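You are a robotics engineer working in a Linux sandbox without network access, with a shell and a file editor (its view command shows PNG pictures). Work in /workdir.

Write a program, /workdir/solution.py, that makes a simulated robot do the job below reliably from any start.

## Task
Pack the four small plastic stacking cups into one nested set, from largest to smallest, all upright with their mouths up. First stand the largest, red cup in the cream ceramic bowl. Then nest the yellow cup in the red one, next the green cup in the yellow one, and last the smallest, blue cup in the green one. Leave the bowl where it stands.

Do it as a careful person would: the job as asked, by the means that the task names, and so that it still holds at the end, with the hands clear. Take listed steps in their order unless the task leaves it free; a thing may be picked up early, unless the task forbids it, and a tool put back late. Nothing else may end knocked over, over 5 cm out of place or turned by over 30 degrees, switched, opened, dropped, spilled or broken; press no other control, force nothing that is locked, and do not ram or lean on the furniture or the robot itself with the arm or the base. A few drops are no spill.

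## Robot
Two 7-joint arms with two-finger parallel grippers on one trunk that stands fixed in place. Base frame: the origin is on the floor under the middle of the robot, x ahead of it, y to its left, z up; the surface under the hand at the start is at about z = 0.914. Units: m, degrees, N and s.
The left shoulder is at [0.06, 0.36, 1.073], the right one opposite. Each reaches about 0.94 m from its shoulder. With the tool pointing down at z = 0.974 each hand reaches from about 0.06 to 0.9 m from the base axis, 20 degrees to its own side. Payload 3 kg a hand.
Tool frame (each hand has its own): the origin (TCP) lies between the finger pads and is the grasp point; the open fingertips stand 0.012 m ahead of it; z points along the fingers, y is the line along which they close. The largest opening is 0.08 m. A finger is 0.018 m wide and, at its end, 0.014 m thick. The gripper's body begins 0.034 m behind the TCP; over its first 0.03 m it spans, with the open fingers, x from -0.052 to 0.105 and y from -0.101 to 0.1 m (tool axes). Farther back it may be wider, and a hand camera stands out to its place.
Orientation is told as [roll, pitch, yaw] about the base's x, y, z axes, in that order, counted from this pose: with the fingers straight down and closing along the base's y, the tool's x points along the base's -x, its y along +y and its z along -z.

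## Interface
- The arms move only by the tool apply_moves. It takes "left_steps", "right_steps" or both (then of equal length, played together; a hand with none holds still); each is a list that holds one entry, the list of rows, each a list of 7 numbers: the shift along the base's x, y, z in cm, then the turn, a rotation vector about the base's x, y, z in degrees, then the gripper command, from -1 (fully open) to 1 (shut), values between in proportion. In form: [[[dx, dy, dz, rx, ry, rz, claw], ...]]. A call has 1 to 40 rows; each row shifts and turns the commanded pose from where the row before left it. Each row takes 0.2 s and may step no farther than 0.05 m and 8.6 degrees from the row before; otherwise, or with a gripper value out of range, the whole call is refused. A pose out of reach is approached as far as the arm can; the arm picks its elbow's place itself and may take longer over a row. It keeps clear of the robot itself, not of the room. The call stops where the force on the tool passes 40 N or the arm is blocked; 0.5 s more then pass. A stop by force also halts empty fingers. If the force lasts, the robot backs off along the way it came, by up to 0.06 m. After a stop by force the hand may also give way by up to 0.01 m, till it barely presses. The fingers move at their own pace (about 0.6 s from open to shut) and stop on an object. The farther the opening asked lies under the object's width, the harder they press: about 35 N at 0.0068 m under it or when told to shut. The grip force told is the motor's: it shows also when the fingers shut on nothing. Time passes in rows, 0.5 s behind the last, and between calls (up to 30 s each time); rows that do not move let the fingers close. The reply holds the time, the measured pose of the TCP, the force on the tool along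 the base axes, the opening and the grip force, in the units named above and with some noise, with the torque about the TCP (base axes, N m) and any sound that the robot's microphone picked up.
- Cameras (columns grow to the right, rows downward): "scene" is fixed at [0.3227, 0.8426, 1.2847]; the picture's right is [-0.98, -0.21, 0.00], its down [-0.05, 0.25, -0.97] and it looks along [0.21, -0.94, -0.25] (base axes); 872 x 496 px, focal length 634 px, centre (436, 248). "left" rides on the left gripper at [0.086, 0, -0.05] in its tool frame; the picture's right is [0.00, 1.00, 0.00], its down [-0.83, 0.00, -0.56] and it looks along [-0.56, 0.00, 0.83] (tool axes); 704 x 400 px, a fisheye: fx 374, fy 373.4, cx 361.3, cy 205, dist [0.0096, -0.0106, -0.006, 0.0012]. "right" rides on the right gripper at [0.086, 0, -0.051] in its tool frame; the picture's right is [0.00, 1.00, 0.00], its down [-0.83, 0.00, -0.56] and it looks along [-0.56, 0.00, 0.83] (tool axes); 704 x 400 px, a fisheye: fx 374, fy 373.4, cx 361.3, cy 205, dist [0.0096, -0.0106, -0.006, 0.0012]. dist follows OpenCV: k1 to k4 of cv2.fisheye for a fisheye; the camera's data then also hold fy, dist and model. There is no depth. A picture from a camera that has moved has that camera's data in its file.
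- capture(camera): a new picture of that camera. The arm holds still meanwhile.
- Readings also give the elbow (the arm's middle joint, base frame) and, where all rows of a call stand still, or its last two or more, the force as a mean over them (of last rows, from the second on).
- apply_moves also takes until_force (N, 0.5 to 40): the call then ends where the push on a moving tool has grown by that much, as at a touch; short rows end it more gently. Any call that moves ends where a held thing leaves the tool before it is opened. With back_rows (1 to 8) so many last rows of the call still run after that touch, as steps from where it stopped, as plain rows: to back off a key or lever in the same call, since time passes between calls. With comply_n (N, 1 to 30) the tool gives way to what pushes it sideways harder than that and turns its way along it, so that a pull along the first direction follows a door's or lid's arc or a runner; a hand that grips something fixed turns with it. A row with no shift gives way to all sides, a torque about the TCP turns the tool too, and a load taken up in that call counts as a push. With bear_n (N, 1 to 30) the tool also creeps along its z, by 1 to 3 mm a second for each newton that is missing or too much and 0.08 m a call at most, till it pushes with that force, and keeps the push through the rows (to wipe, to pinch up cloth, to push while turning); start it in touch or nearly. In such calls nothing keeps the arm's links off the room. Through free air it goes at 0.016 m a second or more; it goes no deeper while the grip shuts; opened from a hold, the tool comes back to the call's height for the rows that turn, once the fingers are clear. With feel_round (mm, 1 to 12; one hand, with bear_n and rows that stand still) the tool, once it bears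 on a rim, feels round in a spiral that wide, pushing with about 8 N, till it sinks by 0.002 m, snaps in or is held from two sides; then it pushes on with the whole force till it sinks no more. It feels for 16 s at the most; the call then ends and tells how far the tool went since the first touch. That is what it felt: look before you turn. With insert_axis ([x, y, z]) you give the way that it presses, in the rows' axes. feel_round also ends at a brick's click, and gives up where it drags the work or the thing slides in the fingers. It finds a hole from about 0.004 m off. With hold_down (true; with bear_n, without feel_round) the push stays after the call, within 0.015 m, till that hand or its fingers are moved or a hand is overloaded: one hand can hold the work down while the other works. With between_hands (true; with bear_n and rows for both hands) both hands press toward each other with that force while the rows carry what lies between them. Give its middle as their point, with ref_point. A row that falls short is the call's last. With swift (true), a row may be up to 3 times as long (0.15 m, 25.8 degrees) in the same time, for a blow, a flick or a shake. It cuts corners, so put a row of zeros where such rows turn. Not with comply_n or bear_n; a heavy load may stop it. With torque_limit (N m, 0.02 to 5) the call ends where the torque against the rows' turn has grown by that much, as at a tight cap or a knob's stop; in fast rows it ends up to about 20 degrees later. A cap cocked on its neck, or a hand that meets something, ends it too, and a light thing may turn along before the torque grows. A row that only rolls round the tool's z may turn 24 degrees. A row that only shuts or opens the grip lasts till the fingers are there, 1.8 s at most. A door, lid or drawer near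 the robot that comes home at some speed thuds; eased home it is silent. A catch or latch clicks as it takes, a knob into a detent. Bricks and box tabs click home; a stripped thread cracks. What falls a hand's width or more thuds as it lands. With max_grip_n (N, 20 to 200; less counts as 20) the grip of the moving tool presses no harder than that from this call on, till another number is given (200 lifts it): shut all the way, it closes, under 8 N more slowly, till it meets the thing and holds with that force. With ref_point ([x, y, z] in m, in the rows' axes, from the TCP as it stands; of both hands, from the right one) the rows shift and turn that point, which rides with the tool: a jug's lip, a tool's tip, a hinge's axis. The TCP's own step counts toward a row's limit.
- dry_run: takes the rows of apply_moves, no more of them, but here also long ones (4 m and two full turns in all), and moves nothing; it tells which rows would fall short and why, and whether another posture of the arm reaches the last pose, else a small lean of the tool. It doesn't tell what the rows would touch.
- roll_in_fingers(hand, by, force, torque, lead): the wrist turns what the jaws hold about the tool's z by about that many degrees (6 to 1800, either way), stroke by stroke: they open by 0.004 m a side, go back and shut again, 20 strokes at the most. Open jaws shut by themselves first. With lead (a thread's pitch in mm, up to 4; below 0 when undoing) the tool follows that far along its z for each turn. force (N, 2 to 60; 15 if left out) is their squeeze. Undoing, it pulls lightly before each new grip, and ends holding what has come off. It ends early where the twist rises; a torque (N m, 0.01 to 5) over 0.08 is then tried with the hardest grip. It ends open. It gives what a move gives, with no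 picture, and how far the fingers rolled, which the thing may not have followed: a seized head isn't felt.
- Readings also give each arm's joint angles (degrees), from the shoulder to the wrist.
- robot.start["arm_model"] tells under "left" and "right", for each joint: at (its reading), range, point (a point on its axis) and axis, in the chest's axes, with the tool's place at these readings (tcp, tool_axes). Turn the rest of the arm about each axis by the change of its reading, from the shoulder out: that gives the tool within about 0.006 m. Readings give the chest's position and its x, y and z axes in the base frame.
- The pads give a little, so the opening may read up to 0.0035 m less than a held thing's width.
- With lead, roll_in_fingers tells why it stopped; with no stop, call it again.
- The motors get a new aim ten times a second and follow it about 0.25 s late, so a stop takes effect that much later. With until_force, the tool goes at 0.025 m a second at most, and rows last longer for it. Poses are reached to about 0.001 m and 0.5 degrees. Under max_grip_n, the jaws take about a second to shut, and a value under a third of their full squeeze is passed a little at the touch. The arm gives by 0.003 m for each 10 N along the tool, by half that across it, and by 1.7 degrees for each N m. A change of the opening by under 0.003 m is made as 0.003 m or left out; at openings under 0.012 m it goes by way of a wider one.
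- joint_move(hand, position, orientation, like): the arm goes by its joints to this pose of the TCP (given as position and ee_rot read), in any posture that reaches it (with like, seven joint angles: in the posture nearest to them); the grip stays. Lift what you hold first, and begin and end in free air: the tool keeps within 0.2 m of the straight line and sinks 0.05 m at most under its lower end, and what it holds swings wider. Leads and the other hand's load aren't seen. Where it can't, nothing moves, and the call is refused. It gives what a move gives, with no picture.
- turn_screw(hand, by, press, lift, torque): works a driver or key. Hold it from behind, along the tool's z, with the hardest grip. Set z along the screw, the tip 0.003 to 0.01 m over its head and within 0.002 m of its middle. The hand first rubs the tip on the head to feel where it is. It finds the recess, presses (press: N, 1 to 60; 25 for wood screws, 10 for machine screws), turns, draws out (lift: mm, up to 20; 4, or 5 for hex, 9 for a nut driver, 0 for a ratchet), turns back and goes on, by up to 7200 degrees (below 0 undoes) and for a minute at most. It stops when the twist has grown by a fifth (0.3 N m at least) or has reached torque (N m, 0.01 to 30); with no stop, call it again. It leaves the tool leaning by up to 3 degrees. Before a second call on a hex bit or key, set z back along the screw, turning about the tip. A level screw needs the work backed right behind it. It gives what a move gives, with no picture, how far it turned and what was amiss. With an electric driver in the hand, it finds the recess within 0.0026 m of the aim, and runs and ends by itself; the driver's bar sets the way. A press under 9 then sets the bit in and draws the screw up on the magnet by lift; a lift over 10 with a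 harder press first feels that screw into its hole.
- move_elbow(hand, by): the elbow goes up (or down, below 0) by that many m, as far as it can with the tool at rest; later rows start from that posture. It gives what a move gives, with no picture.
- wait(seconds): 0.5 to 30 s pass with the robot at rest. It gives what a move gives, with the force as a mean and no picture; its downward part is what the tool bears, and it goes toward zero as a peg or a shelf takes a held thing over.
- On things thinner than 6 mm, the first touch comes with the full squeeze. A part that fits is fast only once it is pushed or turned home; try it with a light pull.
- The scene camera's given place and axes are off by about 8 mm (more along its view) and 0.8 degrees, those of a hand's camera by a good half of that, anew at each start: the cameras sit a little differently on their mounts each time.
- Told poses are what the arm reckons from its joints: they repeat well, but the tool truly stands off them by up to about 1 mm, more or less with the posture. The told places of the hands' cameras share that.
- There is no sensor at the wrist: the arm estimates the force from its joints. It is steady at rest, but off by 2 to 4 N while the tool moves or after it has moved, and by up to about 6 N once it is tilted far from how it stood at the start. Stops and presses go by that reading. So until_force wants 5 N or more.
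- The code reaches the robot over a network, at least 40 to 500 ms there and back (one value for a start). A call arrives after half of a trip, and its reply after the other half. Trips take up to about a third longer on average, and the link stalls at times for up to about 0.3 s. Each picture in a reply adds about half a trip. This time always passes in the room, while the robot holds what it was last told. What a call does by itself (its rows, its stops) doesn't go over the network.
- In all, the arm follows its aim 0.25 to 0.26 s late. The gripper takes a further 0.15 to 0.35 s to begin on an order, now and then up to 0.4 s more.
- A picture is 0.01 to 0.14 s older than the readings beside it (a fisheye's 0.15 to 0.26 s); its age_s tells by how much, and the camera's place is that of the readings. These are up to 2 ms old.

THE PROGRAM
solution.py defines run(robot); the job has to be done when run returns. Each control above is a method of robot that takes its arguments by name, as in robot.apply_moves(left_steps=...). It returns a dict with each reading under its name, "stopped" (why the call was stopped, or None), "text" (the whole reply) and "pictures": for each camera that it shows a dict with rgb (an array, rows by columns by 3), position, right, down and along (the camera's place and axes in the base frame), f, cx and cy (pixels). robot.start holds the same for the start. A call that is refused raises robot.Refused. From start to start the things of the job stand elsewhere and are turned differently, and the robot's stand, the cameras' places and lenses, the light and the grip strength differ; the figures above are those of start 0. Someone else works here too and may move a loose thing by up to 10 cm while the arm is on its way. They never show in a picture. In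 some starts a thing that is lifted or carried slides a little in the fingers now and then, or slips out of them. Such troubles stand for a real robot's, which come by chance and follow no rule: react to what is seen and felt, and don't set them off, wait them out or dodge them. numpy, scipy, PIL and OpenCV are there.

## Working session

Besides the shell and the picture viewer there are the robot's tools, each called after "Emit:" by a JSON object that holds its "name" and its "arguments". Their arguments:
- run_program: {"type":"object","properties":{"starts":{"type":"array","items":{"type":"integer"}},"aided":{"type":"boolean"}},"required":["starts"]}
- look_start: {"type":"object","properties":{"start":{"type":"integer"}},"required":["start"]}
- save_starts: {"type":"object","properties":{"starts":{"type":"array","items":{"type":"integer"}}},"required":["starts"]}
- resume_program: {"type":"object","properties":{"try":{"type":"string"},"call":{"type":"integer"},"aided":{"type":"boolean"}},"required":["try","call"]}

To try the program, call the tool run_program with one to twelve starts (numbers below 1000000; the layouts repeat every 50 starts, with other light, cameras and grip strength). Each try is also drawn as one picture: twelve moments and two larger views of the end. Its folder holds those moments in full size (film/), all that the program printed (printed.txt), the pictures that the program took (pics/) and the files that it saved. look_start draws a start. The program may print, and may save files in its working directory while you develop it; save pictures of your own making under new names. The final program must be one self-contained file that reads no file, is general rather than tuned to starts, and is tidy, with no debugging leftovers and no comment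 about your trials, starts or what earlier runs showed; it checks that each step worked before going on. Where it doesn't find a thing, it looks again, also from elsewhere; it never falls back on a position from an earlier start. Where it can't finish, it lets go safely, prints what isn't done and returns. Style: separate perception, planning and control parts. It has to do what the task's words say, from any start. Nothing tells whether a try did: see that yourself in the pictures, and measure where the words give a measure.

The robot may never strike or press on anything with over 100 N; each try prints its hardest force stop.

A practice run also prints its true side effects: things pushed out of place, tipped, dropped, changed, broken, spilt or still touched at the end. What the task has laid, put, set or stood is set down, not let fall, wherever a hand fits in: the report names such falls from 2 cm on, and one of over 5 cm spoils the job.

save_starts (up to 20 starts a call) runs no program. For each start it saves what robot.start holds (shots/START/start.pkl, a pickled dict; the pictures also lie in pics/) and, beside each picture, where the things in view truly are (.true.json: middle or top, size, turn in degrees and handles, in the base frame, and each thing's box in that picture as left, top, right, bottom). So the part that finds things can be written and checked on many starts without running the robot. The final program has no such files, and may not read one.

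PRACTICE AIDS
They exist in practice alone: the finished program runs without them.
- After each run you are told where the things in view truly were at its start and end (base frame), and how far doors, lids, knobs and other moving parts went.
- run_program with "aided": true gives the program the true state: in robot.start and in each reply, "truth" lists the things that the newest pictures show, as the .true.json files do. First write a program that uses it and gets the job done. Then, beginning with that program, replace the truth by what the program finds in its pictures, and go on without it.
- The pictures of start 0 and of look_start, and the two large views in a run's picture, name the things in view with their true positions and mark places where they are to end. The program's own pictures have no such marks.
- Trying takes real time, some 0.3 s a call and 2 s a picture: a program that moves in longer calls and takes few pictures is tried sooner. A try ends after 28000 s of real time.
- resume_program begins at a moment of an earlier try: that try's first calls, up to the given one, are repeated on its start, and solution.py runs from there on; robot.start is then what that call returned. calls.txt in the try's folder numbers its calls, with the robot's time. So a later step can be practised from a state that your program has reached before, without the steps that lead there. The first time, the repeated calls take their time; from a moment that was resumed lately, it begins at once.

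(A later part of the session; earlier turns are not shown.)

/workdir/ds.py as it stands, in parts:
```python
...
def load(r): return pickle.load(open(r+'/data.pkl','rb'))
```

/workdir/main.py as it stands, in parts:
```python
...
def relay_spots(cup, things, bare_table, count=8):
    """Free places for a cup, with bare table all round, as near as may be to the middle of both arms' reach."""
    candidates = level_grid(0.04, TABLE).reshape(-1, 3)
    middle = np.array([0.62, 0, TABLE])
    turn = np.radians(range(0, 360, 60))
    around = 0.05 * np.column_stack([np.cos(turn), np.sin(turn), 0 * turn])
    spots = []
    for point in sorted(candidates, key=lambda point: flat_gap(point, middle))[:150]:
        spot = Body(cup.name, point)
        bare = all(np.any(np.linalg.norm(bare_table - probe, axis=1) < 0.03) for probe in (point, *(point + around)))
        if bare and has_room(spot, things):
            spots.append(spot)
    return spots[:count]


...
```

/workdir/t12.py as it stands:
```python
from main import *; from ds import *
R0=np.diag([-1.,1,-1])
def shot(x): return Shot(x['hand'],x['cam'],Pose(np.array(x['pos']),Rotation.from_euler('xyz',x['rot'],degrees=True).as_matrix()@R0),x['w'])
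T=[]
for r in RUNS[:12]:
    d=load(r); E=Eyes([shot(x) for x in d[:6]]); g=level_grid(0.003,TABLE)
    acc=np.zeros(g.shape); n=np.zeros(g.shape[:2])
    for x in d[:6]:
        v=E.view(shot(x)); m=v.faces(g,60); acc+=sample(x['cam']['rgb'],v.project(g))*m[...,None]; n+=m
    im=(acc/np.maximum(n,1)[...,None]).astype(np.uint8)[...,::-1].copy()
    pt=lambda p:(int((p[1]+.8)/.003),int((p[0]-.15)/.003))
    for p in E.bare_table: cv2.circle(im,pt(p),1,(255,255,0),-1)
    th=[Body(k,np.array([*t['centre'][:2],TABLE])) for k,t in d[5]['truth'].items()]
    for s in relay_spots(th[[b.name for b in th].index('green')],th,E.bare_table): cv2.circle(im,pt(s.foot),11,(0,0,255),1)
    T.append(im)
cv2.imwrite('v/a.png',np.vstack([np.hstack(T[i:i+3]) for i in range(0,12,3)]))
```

View /workdir/v/a.png

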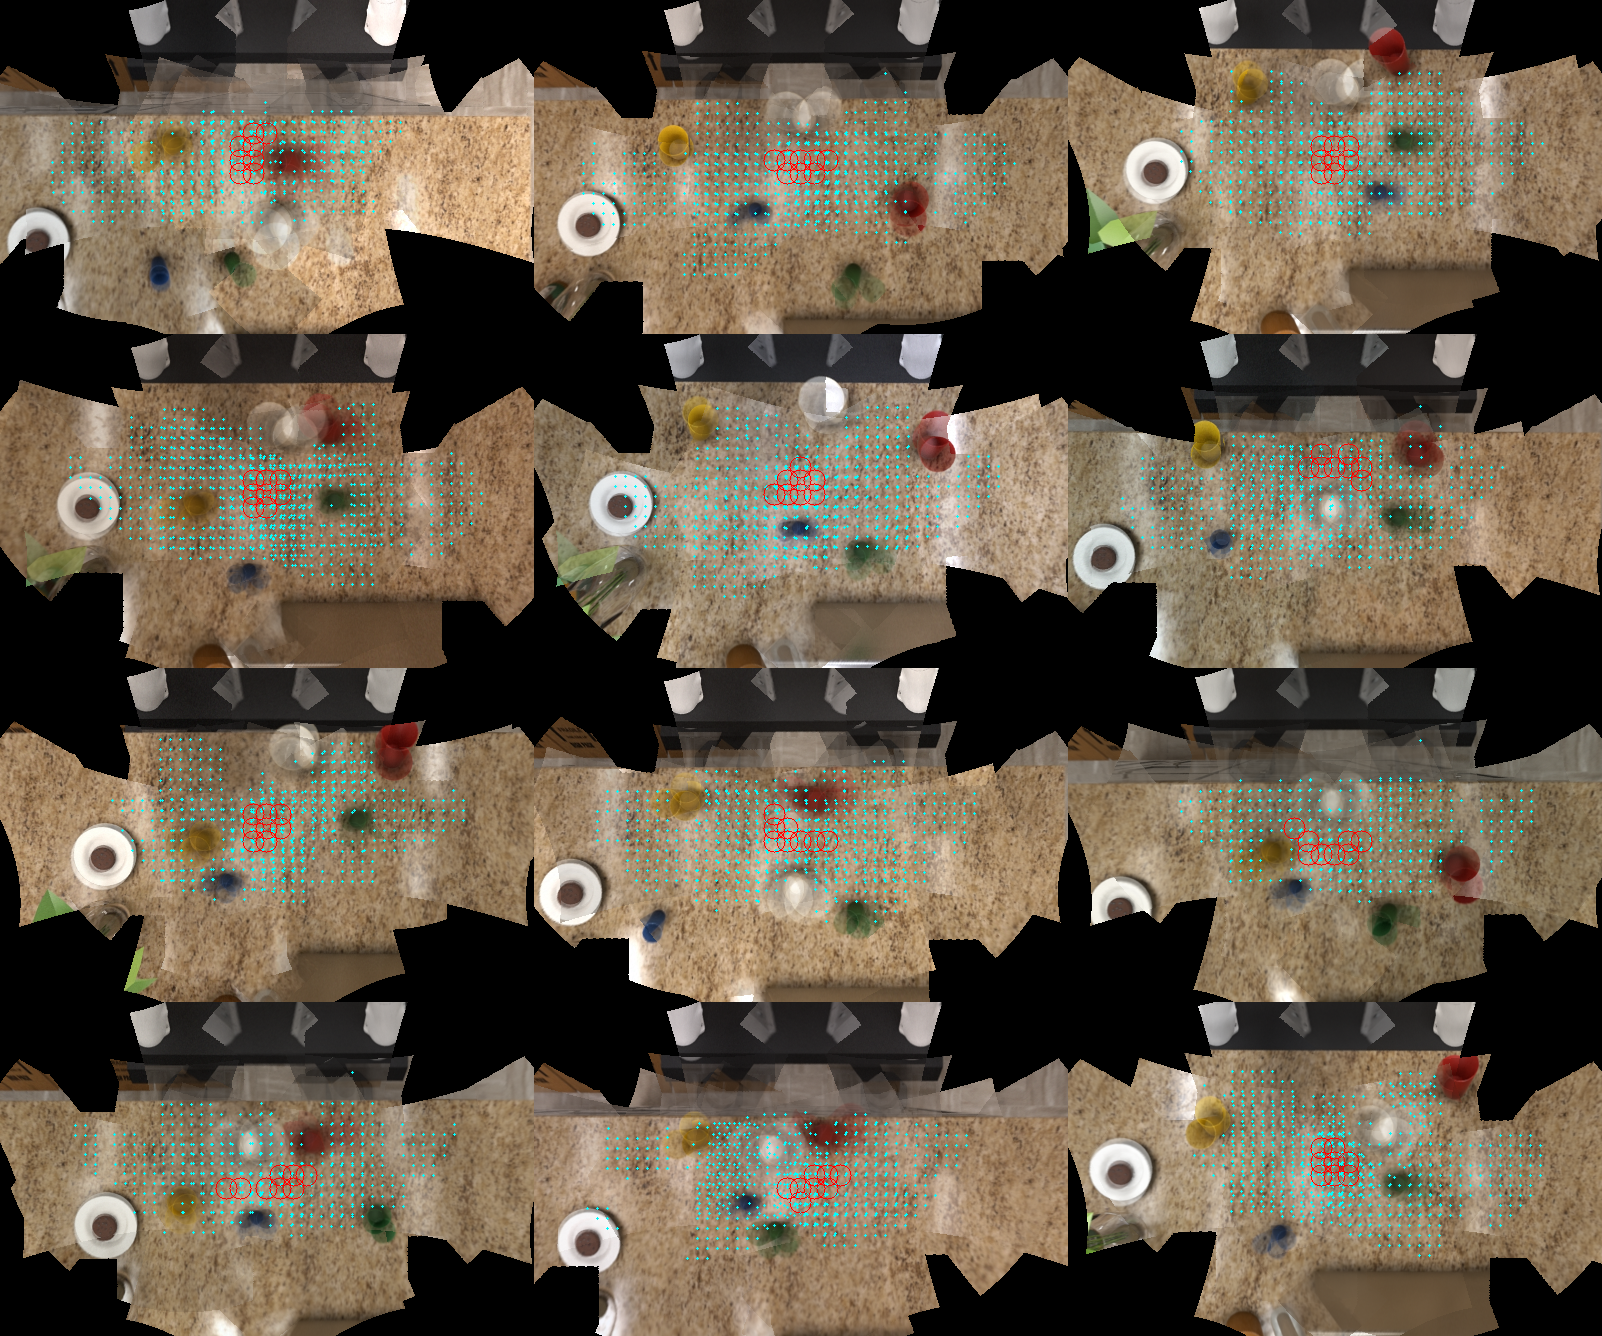

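```bash
cd /workdir && sed -i 's/around = 0.05 \* np.column_stack/around = 0.095 * np.column_stack/' main.py && python3 t12.py && cp main.py solution.py
```

```text
(no output)
```

Emit:
{"name": "run_program", "arguments": {"starts": [1,2,3,4,7,8,13,19,20,27,38,39]}}

```text
start 1: the program ran to its end; ended at 139 s after 87 calls; force stops 0; side effects: none; picture: runs/011_start1/film.png
truly, at the start (base frame, m): stacking cup middle [0.638, 0.193, 0.948], turned -134.0 degrees; side bowl middle [0.707, 0.013, 0.94], turned -8.0 degrees; stacking cup middle [0.477, -0.414, 0.943], turned -167.0 degrees; stacking cup middle [0.872, 0.168, 0.939], turned -111.0 degrees; stacking cup middle [0.623, -0.19, 0.934], turned 106.0 degrees
truly, at the end (base frame, m): stacking cup middle [0.707, 0.013, 0.961], turned -143.0 degrees; side bowl middle [0.707, 0.013, 0.94], turned -8.0 degrees; stacking cup middle [0.707, 0.013, 0.961], turned -129.0 degrees; stacking cup middle [0.707, 0.014, 0.96], turned -125.0 degrees; stacking cup middle [0.708, 0.014, 0.96], turned 121.0 degrees; paper plate middle [0.81, -0.625, 0.924], turned 90.0 degrees
All four cups are nested in the bowl.

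start 2: the program ran to its end; ended at 157 s after 92 calls; force stops 0; side effects: none; picture: runs/011_start2/film.png
truly, at the start (base frame, m): stacking cup middle [0.466, 0.204, 0.948], turned 4.0 degrees; side bowl middle [0.678, 0.005, 0.94], turned -124.0 degrees; stacking cup middle [0.505, -0.151, 0.943], turned -63.0 degrees; stacking cup middle [0.685, 0.18, 0.939], turned 109.0 degrees; stacking cup middle [0.846, 0.056, 0.934], turned 24.0 degrees
truly, at the end (base frame, m): stacking cup middle [0.678, 0.005, 0.961], turned -4.0 degrees; side bowl middle [0.678, 0.005, 0.94], turned -124.0 degrees; stacking cup middle [0.678, 0.005, 0.961], turned -47.0 degrees; stacking cup middle [0.677, 0.004, 0.96], turned 95.0 degrees; stacking cup middle [0.677, 0.003, 0.96], turned 17.0 degrees; paper plate middle [0.76, -0.525, 0.924], turned 90.0 degrees; chocolate cookie middle [0.768, -0.532, 0.924], turned 90.0 degrees
truly, parts that move: wrap top drawer slides from 0 (shut) to 430 (open) mm: 0 at the start, 0 to 0 on the way, 0 at the end; wrap second drawer slides from 0 (shut) to 430 (open) mm: 0 at the start, 0 to 0 on the way, 0 at the end
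Setback: the yellow cup is not where it was.
All four cups are nested in the bowl.

start 3: the program ran to its end; ended at 124 s after 87 calls; force stops 0; side effects: none; picture: runs/011_start3/film.png
truly, at the start (base frame, m): stacking cup middle [0.651, 0.145, 0.948], turned -80.0 degrees; side bowl middle [0.654, -0.005, 0.94], turned -164.0 degrees; stacking cup middle [0.573, -0.354, 0.943], turned -90.0 degrees; stacking cup middle [0.765, 0.273, 0.939], turned 33.0 degrees; stacking cup middle [0.87, -0.241, 0.934], turned -124.0 degrees
truly, at the end (base frame, m): stacking cup middle [0.654, -0.005, 0.961], turned -92.0 degrees; side bowl middle [0.654, -0.005, 0.94], turned -164.0 degrees; stacking cup middle [0.654, -0.006, 0.961], turned -60.0 degrees; stacking cup middle [0.656, -0.006, 0.96], turned 8.0 degrees; stacking cup middle [0.657, -0.006, 0.96], turned -101.0 degrees
All four cups are nested in the bowl.

start 4: the program ran to its end; ended at 132 s after 86 calls; force stops 0; side effects: none; picture: runs/011_start4/film.png
truly, at the start (base frame, m): stacking cup middle [0.566, 0.335, 0.948], turned 100.0 degrees; side bowl middle [0.574, -0.013, 0.94], turned -22.0 degrees; stacking cup middle [0.585, -0.226, 0.943], turned -131.0 degrees; stacking cup middle [0.784, -0.004, 0.939], turned -43.0 degrees; stacking cup middle [0.827, 0.151, 0.934], turned -155.0 degrees; paper plate middle [0.71, -0.475, 0.924], turned 90.0 degrees; chocolate cookie middle [0.718, -0.482, 0.924], turned 90.0 degrees
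truly, at the end (base frame, m): stacking cup middle [0.574, -0.013, 0.961], turned 68.0 degrees; side bowl middle [0.574, -0.013, 0.94], turned -22.0 degrees; stacking cup middle [0.574, -0.013, 0.961], turned -111.0 degrees; stacking cup middle [0.574, -0.014, 0.96], turned -33.0 degrees; stacking cup middle [0.573, -0.015, 0.96], turned -175.0 degrees; paper plate middle [0.71, -0.475, 0.924], turned 90.0 degrees; chocolate cookie middle [0.718, -0.482, 0.924], turned 90.0 degrees; pothos cutting middle [0.896, -0.436, 1.029], turned 90.0 degrees
All four cups are nested in the bowl.

start 7: the program ran to its end; ended at 147 s after 87 calls; force stops 0; side effects: none; picture: runs/011_start7/film.png
truly, at the start (base frame, m): stacking cup middle [0.613, 0.247, 0.948], turned 63.0 degrees; side bowl middle [0.359, -0.05, 0.94], turned -43.0 degrees; stacking cup middle [0.571, -0.263, 0.943], turned 141.0 degrees; stacking cup middle [0.817, 0.037, 0.939], turned 27.0 degrees; stacking cup middle [0.652, -0.062, 0.934], turned 5.0 degrees
truly, at the end (base frame, m): stacking cup middle [0.359, -0.05, 0.961], turned 20.0 degrees; side bowl middle [0.359, -0.05, 0.94], turned -43.0 degrees; stacking cup middle [0.36, -0.05, 0.961], turned 177.0 degrees; stacking cup middle [0.36, -0.05, 0.96], turned -4.0 degrees; stacking cup middle [0.361, -0.051, 0.96], turned 25.0 degrees; paper plate middle [0.66, -0.625, 0.924], turned 90.0 degrees; chocolate cookie middle [0.668, -0.632, 0.924], turned 90.0 degrees; glass plant bowl middle [0.845, -0.6, 0.976], turned 90.0 degrees
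truly, parts that move: serving drawer slides from 0 (shut) to 430 (open) mm: 0 at the start, 0 to 0 on the way, 0 at the end; wrap top drawer slides from 0 (shut) to 430 (open) mm: 0 at the start, 0 to 0 on the way, 0 at the end; label roll cover turns from 0 (shut) to 100 (open) degrees: -0 at the start, -0 to -0 on the way, -0 at the end
All four cups are nested in the bowl.

start 8: the program ran to its end; ended at 134 s after 90 calls; force stops 0; side effects: none; picture: runs/011_start8/film.png
truly, at the start (base frame, m): stacking cup middle [0.621, 0.32, 0.948], turned -50.0 degrees; side bowl middle [0.744, 0.153, 0.94], turned 88.0 degrees; stacking cup middle [0.555, -0.225, 0.943], turned -65.0 degrees; stacking cup middle [0.755, 0.266, 0.939], turned 92.0 degrees; stacking cup middle [0.631, -0.053, 0.934], turned -175.0 degrees
truly, at the end (base frame, m): stacking cup middle [0.744, 0.153, 0.961], turned -63.0 degrees; side bowl middle [0.744, 0.153, 0.94], turned 88.0 degrees; stacking cup middle [0.744, 0.152, 0.961], turned -31.0 degrees; stacking cup middle [0.744, 0.152, 0.96], turned 96.0 degrees; stacking cup middle [0.743, 0.151, 0.96], turned -155.0 degrees; paper plate middle [0.71, -0.475, 0.924], turned 90.0 degrees; chocolate cookie middle [0.718, -0.482, 0.924], turned 90.0 degrees; pothos cutting middle [0.896, -0.436, 1.029], turned 90.0 degrees
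Setback: the red cup is not where it was.
All four cups are nested in the bowl.

start 13: the program ran to its end; ended at 148 s after 85 calls; force stops 0; side effects: none; picture: runs/011_start13/film.png
truly, at the start (base frame, m): stacking cup middle [0.633, 0.067, 0.948], turned 72.0 degrees; side bowl middle [0.813, 0.04, 0.94], turned -117.0 degrees; stacking cup middle [0.58, -0.284, 0.943], turned 68.0 degrees; stacking cup middle [0.929, -0.106, 0.939], turned 107.0 degrees; stacking cup middle [0.938, -0.328, 0.934], turned -117.0 degrees
truly, at the end (base frame, m): stacking cup middle [0.813, 0.04, 0.961], turned 78.0 degrees; side bowl middle [0.813, 0.04, 0.94], turned -117.0 degrees; stacking cup middle [0.813, 0.04, 0.961], turned 94.0 degrees; stacking cup middle [0.813, 0.041, 0.96], turned 119.0 degrees; stacking cup middle [0.813, 0.041, 0.96], turned -93.0 degrees
All four cups are nested in the bowl.

start 19: the program ran to its end; ended at 191 s after 114 calls; force stops 0; side effects: none; picture: runs/011_start19/film.png
truly, at the start (base frame, m): stacking cup middle [0.748, 0.318, 0.948], turned 179.0 degrees; side bowl middle [0.507, 0.008, 0.94], turned -153.0 degrees; stacking cup middle [0.595, -0.367, 0.943], turned -79.0 degrees; stacking cup middle [0.963, 0.154, 0.939], turned 124.0 degrees; stacking cup middle [0.775, -0.139, 0.934], turned 147.0 degrees
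truly, at the end (base frame, m): stacking cup middle [0.507, 0.008, 0.961], turned 144.0 degrees; side bowl middle [0.507, 0.008, 0.94], turned -153.0 degrees; stacking cup middle [0.507, 0.007, 0.961], turned -39.0 degrees; stacking cup middle [0.507, 0.006, 0.96], turned 98.0 degrees; stacking cup middle [0.508, 0.005, 0.96], turned 166.0 degrees; paper plate middle [0.81, -0.625, 0.924], turned 90.0 degrees
truly, parts that move: serving drawer slides from 0 (shut) to 430 (open) mm: 0 at the start, 0 to 0 on the way, 0 at the end; wrap top drawer slides from 0 (shut) to 430 (open) mm: 0 at the start, 0 to 0 on the way, 0 at the end; wrap second drawer slides from 0 (shut) to 430 (open) mm: 0 at the start, 0 to 0 on the way, 0 at the end; label roll cover turns from 0 (shut) to 100 (open) degrees: -0 at the start, -0 to -0 on the way, -0 at the end
Setback: the blue cup is not where it was.
All four cups are nested in the bowl.

start 20: the program ran to its end; ended at 154 s after 85 calls; force stops 0; side effects: none; picture: runs/011_start20/film.png
truly, at the start (base frame, m): stacking cup middle [0.341, 0.188, 0.948], turned -164.0 degrees; side bowl middle [0.42, 0.033, 0.94], turned -60.0 degrees; stacking cup middle [0.433, -0.266, 0.943], turned 105.0 degrees; stacking cup middle [0.572, 0.205, 0.939], turned 1.0 degrees; stacking cup middle [0.722, 0.135, 0.934], turned 20.0 degrees
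truly, at the end (base frame, m): stacking cup middle [0.42, 0.033, 0.961], turned -179.0 degrees; side bowl middle [0.42, 0.033, 0.94], turned -60.0 degrees; stacking cup middle [0.421, 0.033, 0.961], turned 139.0 degrees; stacking cup middle [0.421, 0.034, 0.96], turned -24.0 degrees; stacking cup middle [0.422, 0.034, 0.96], turned -2.0 degrees; paper plate middle [0.66, -0.525, 0.924], turned 90.0 degrees; chocolate cookie middle [0.668, -0.532, 0.924], turned 90.0 degrees; pothos cutting middle [0.846, -0.486, 1.029], turned 90.0 degrees; glass plant bowl middle [0.845, -0.5, 0.976], turned 90.0 degrees
All four cups are nested in the bowl.

start 27: the program ran to its end; ended at 202 s after 121 calls; force stops 0; side effects: none; picture: runs/011_start27/film.png
truly, at the start (base frame, m): stacking cup middle [0.834, 0.268, 0.948], turned -172.0 degrees; side bowl middle [0.84, 0.103, 0.94], turned 61.0 degrees; stacking cup middle [0.804, -0.251, 0.943], turned 100.0 degrees; stacking cup middle [0.576, 0.132, 0.939], turned 40.0 degrees; stacking cup middle [0.578, -0.151, 0.934], turned -95.0 degrees
truly, at the end (base frame, m): stacking cup middle [0.593, -0.003, 0.948], turned 160.0 degrees; side bowl middle [0.84, 0.103, 0.94], turned 61.0 degrees; stacking cup middle [0.592, -0.003, 0.947], turned 125.0 degrees; stacking cup middle [0.576, 0.132, 0.939], turned 40.0 degrees; stacking cup middle [0.578, -0.151, 0.934], turned -95.0 degrees
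Note: the red cup has slid on the fingers.
Setback: the bowl is not where it was.
Note: the red cup has slid on the fingers.
Setback: the yellow cup met something on its way down.
Note: the yellow cup has slid on the fingers.
Setback: the red cup is not where it was.
Setback: the yellow cup met something on its way down.
Setback: the yellow cup met something on its way down.
Setback: the yellow cup met something on its way down.
Setback: the yellow cup met something on its way down.
Setback: the yellow cup met something on its way down.
Setback: the yellow cup met something on its way down.
Setback: the yellow cup met something on its way down.
Setback: the yellow cup met something on its way down.
Setback: the yellow cup met something on its way down.
Setback: the yellow cup met something on its way down.
Setback: the yellow cup met something on its way down.
Setback: the yellow cup met something on its way down.
Setback: the yellow cup met something on its way down.
Setback: the yellow cup met something on its way down.
Not done: too many setbacks. Cups not nested: yellow, green, blue.

start 38: the program ran to its end; ended at 158 s after 87 calls; force stops 0; side effects: none; picture: runs/011_start38/film.png
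truly, at the start (base frame, m): stacking cup middle [0.568, 0.35, 0.948], turned -157.0 degrees; side bowl middle [0.528, -0.01, 0.94], turned -172.0 degrees; stacking cup middle [0.562, -0.277, 0.943], turned 35.0 degrees; stacking cup middle [0.961, 0.218, 0.939], turned -144.0 degrees; stacking cup middle [0.908, -0.274, 0.934], turned -173.0 degrees
truly, at the end (base frame, m): stacking cup middle [0.528, -0.01, 0.961], turned 168.0 degrees; side bowl middle [0.528, -0.009, 0.94], turned -172.0 degrees; stacking cup middle [0.528, -0.009, 0.961], turned 62.0 degrees; stacking cup middle [0.527, -0.009, 0.96], turned -172.0 degrees; stacking cup middle [0.527, -0.009, 0.96], turned -141.0 degrees; paper plate middle [0.81, -0.575, 0.924], turned 90.0 degrees; chocolate cookie middle [0.818, -0.582, 0.924], turned 90.0 degrees
truly, parts that move: serving drawer slides from 0 (shut) to 430 (open) mm: 0 at the start, 0 to 0 on the way, 0 at the end; wrap top drawer slides from 0 (shut) to 430 (open) mm: 0 at the start, 0 to 0 on the way, 0 at the end; wrap second drawer slides from 0 (shut) to 430 (open) mm: 0 at the start, 0 to 0 on the way, 0 at the end; label roll cover turns from 0 (shut) to 100 (open) degrees: -0 at the start, -0 to -0 on the way, -0 at the end
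Note: the blue cup has slid on the fingers.
Note: the blue cup has slid on the fingers.
All four cups are nested in the bowl.

start 39: the program ran to its end; ended at 187 s after 107 calls; force stops 0; side effects: none; picture: runs/011_start39/film.png
truly, at the start (base frame, m): stacking cup middle [0.651, 0.316, 0.948], turned -147.0 degrees; side bowl middle [0.6, -0.04, 0.94], turned -42.0 degrees; stacking cup middle [0.799, -0.268, 0.943], turned 42.0 degrees; stacking cup middle [0.67, 0.139, 0.939], turned -124.0 degrees; stacking cup middle [0.919, -0.072, 0.934], turned -113.0 degrees
truly, at the end (base frame, m): stacking cup middle [0.6, -0.04, 0.961], turned -179.0 degrees; side bowl middle [0.6, -0.04, 0.94], turned -42.0 degrees; stacking cup middle [0.601, -0.04, 0.961], turned 67.0 degrees; stacking cup middle [0.601, -0.039, 0.96], turned -139.0 degrees; stacking cup middle [0.601, -0.038, 0.96], turned -94.0 degrees
All four cups are nested in the bowl.
```

```bash
cd /workdir && cat > sh2.py <<'EOF'
import sys,glob,cv2,numpy as np,json
fs=sorted(f for f in glob.glob(sys.argv[1]+'/pics/*.png') if 'scene' not in f)
a,b=(int(sys.argv[2]),int(sys.argv[3])) if len(sys.argv)>2 else (0,99)
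T=[]
for f in fs[a:b]:
    im=cv2.resize(cv2.imread(f),(440,250),interpolation=cv2.INTER_AREA); j=json.load(open(f[:-4]+'.json'))
    cv2.putText(im,f.split('/')[-1][:-4]+' '+str(np.round(j['position'],3)),(5,18),0,.5,(0,255,255),2); T.append(im)
while len(T)%4: T.append(T[0]*0)
cv2.imwrite('v/a.png',np.vstack([np.hstack(T[i:i+4]) for i in range(0,len(T),4)]))
EOF
python3 sh2.py runs/011_start27 0 24
```

```text
(no output)
```

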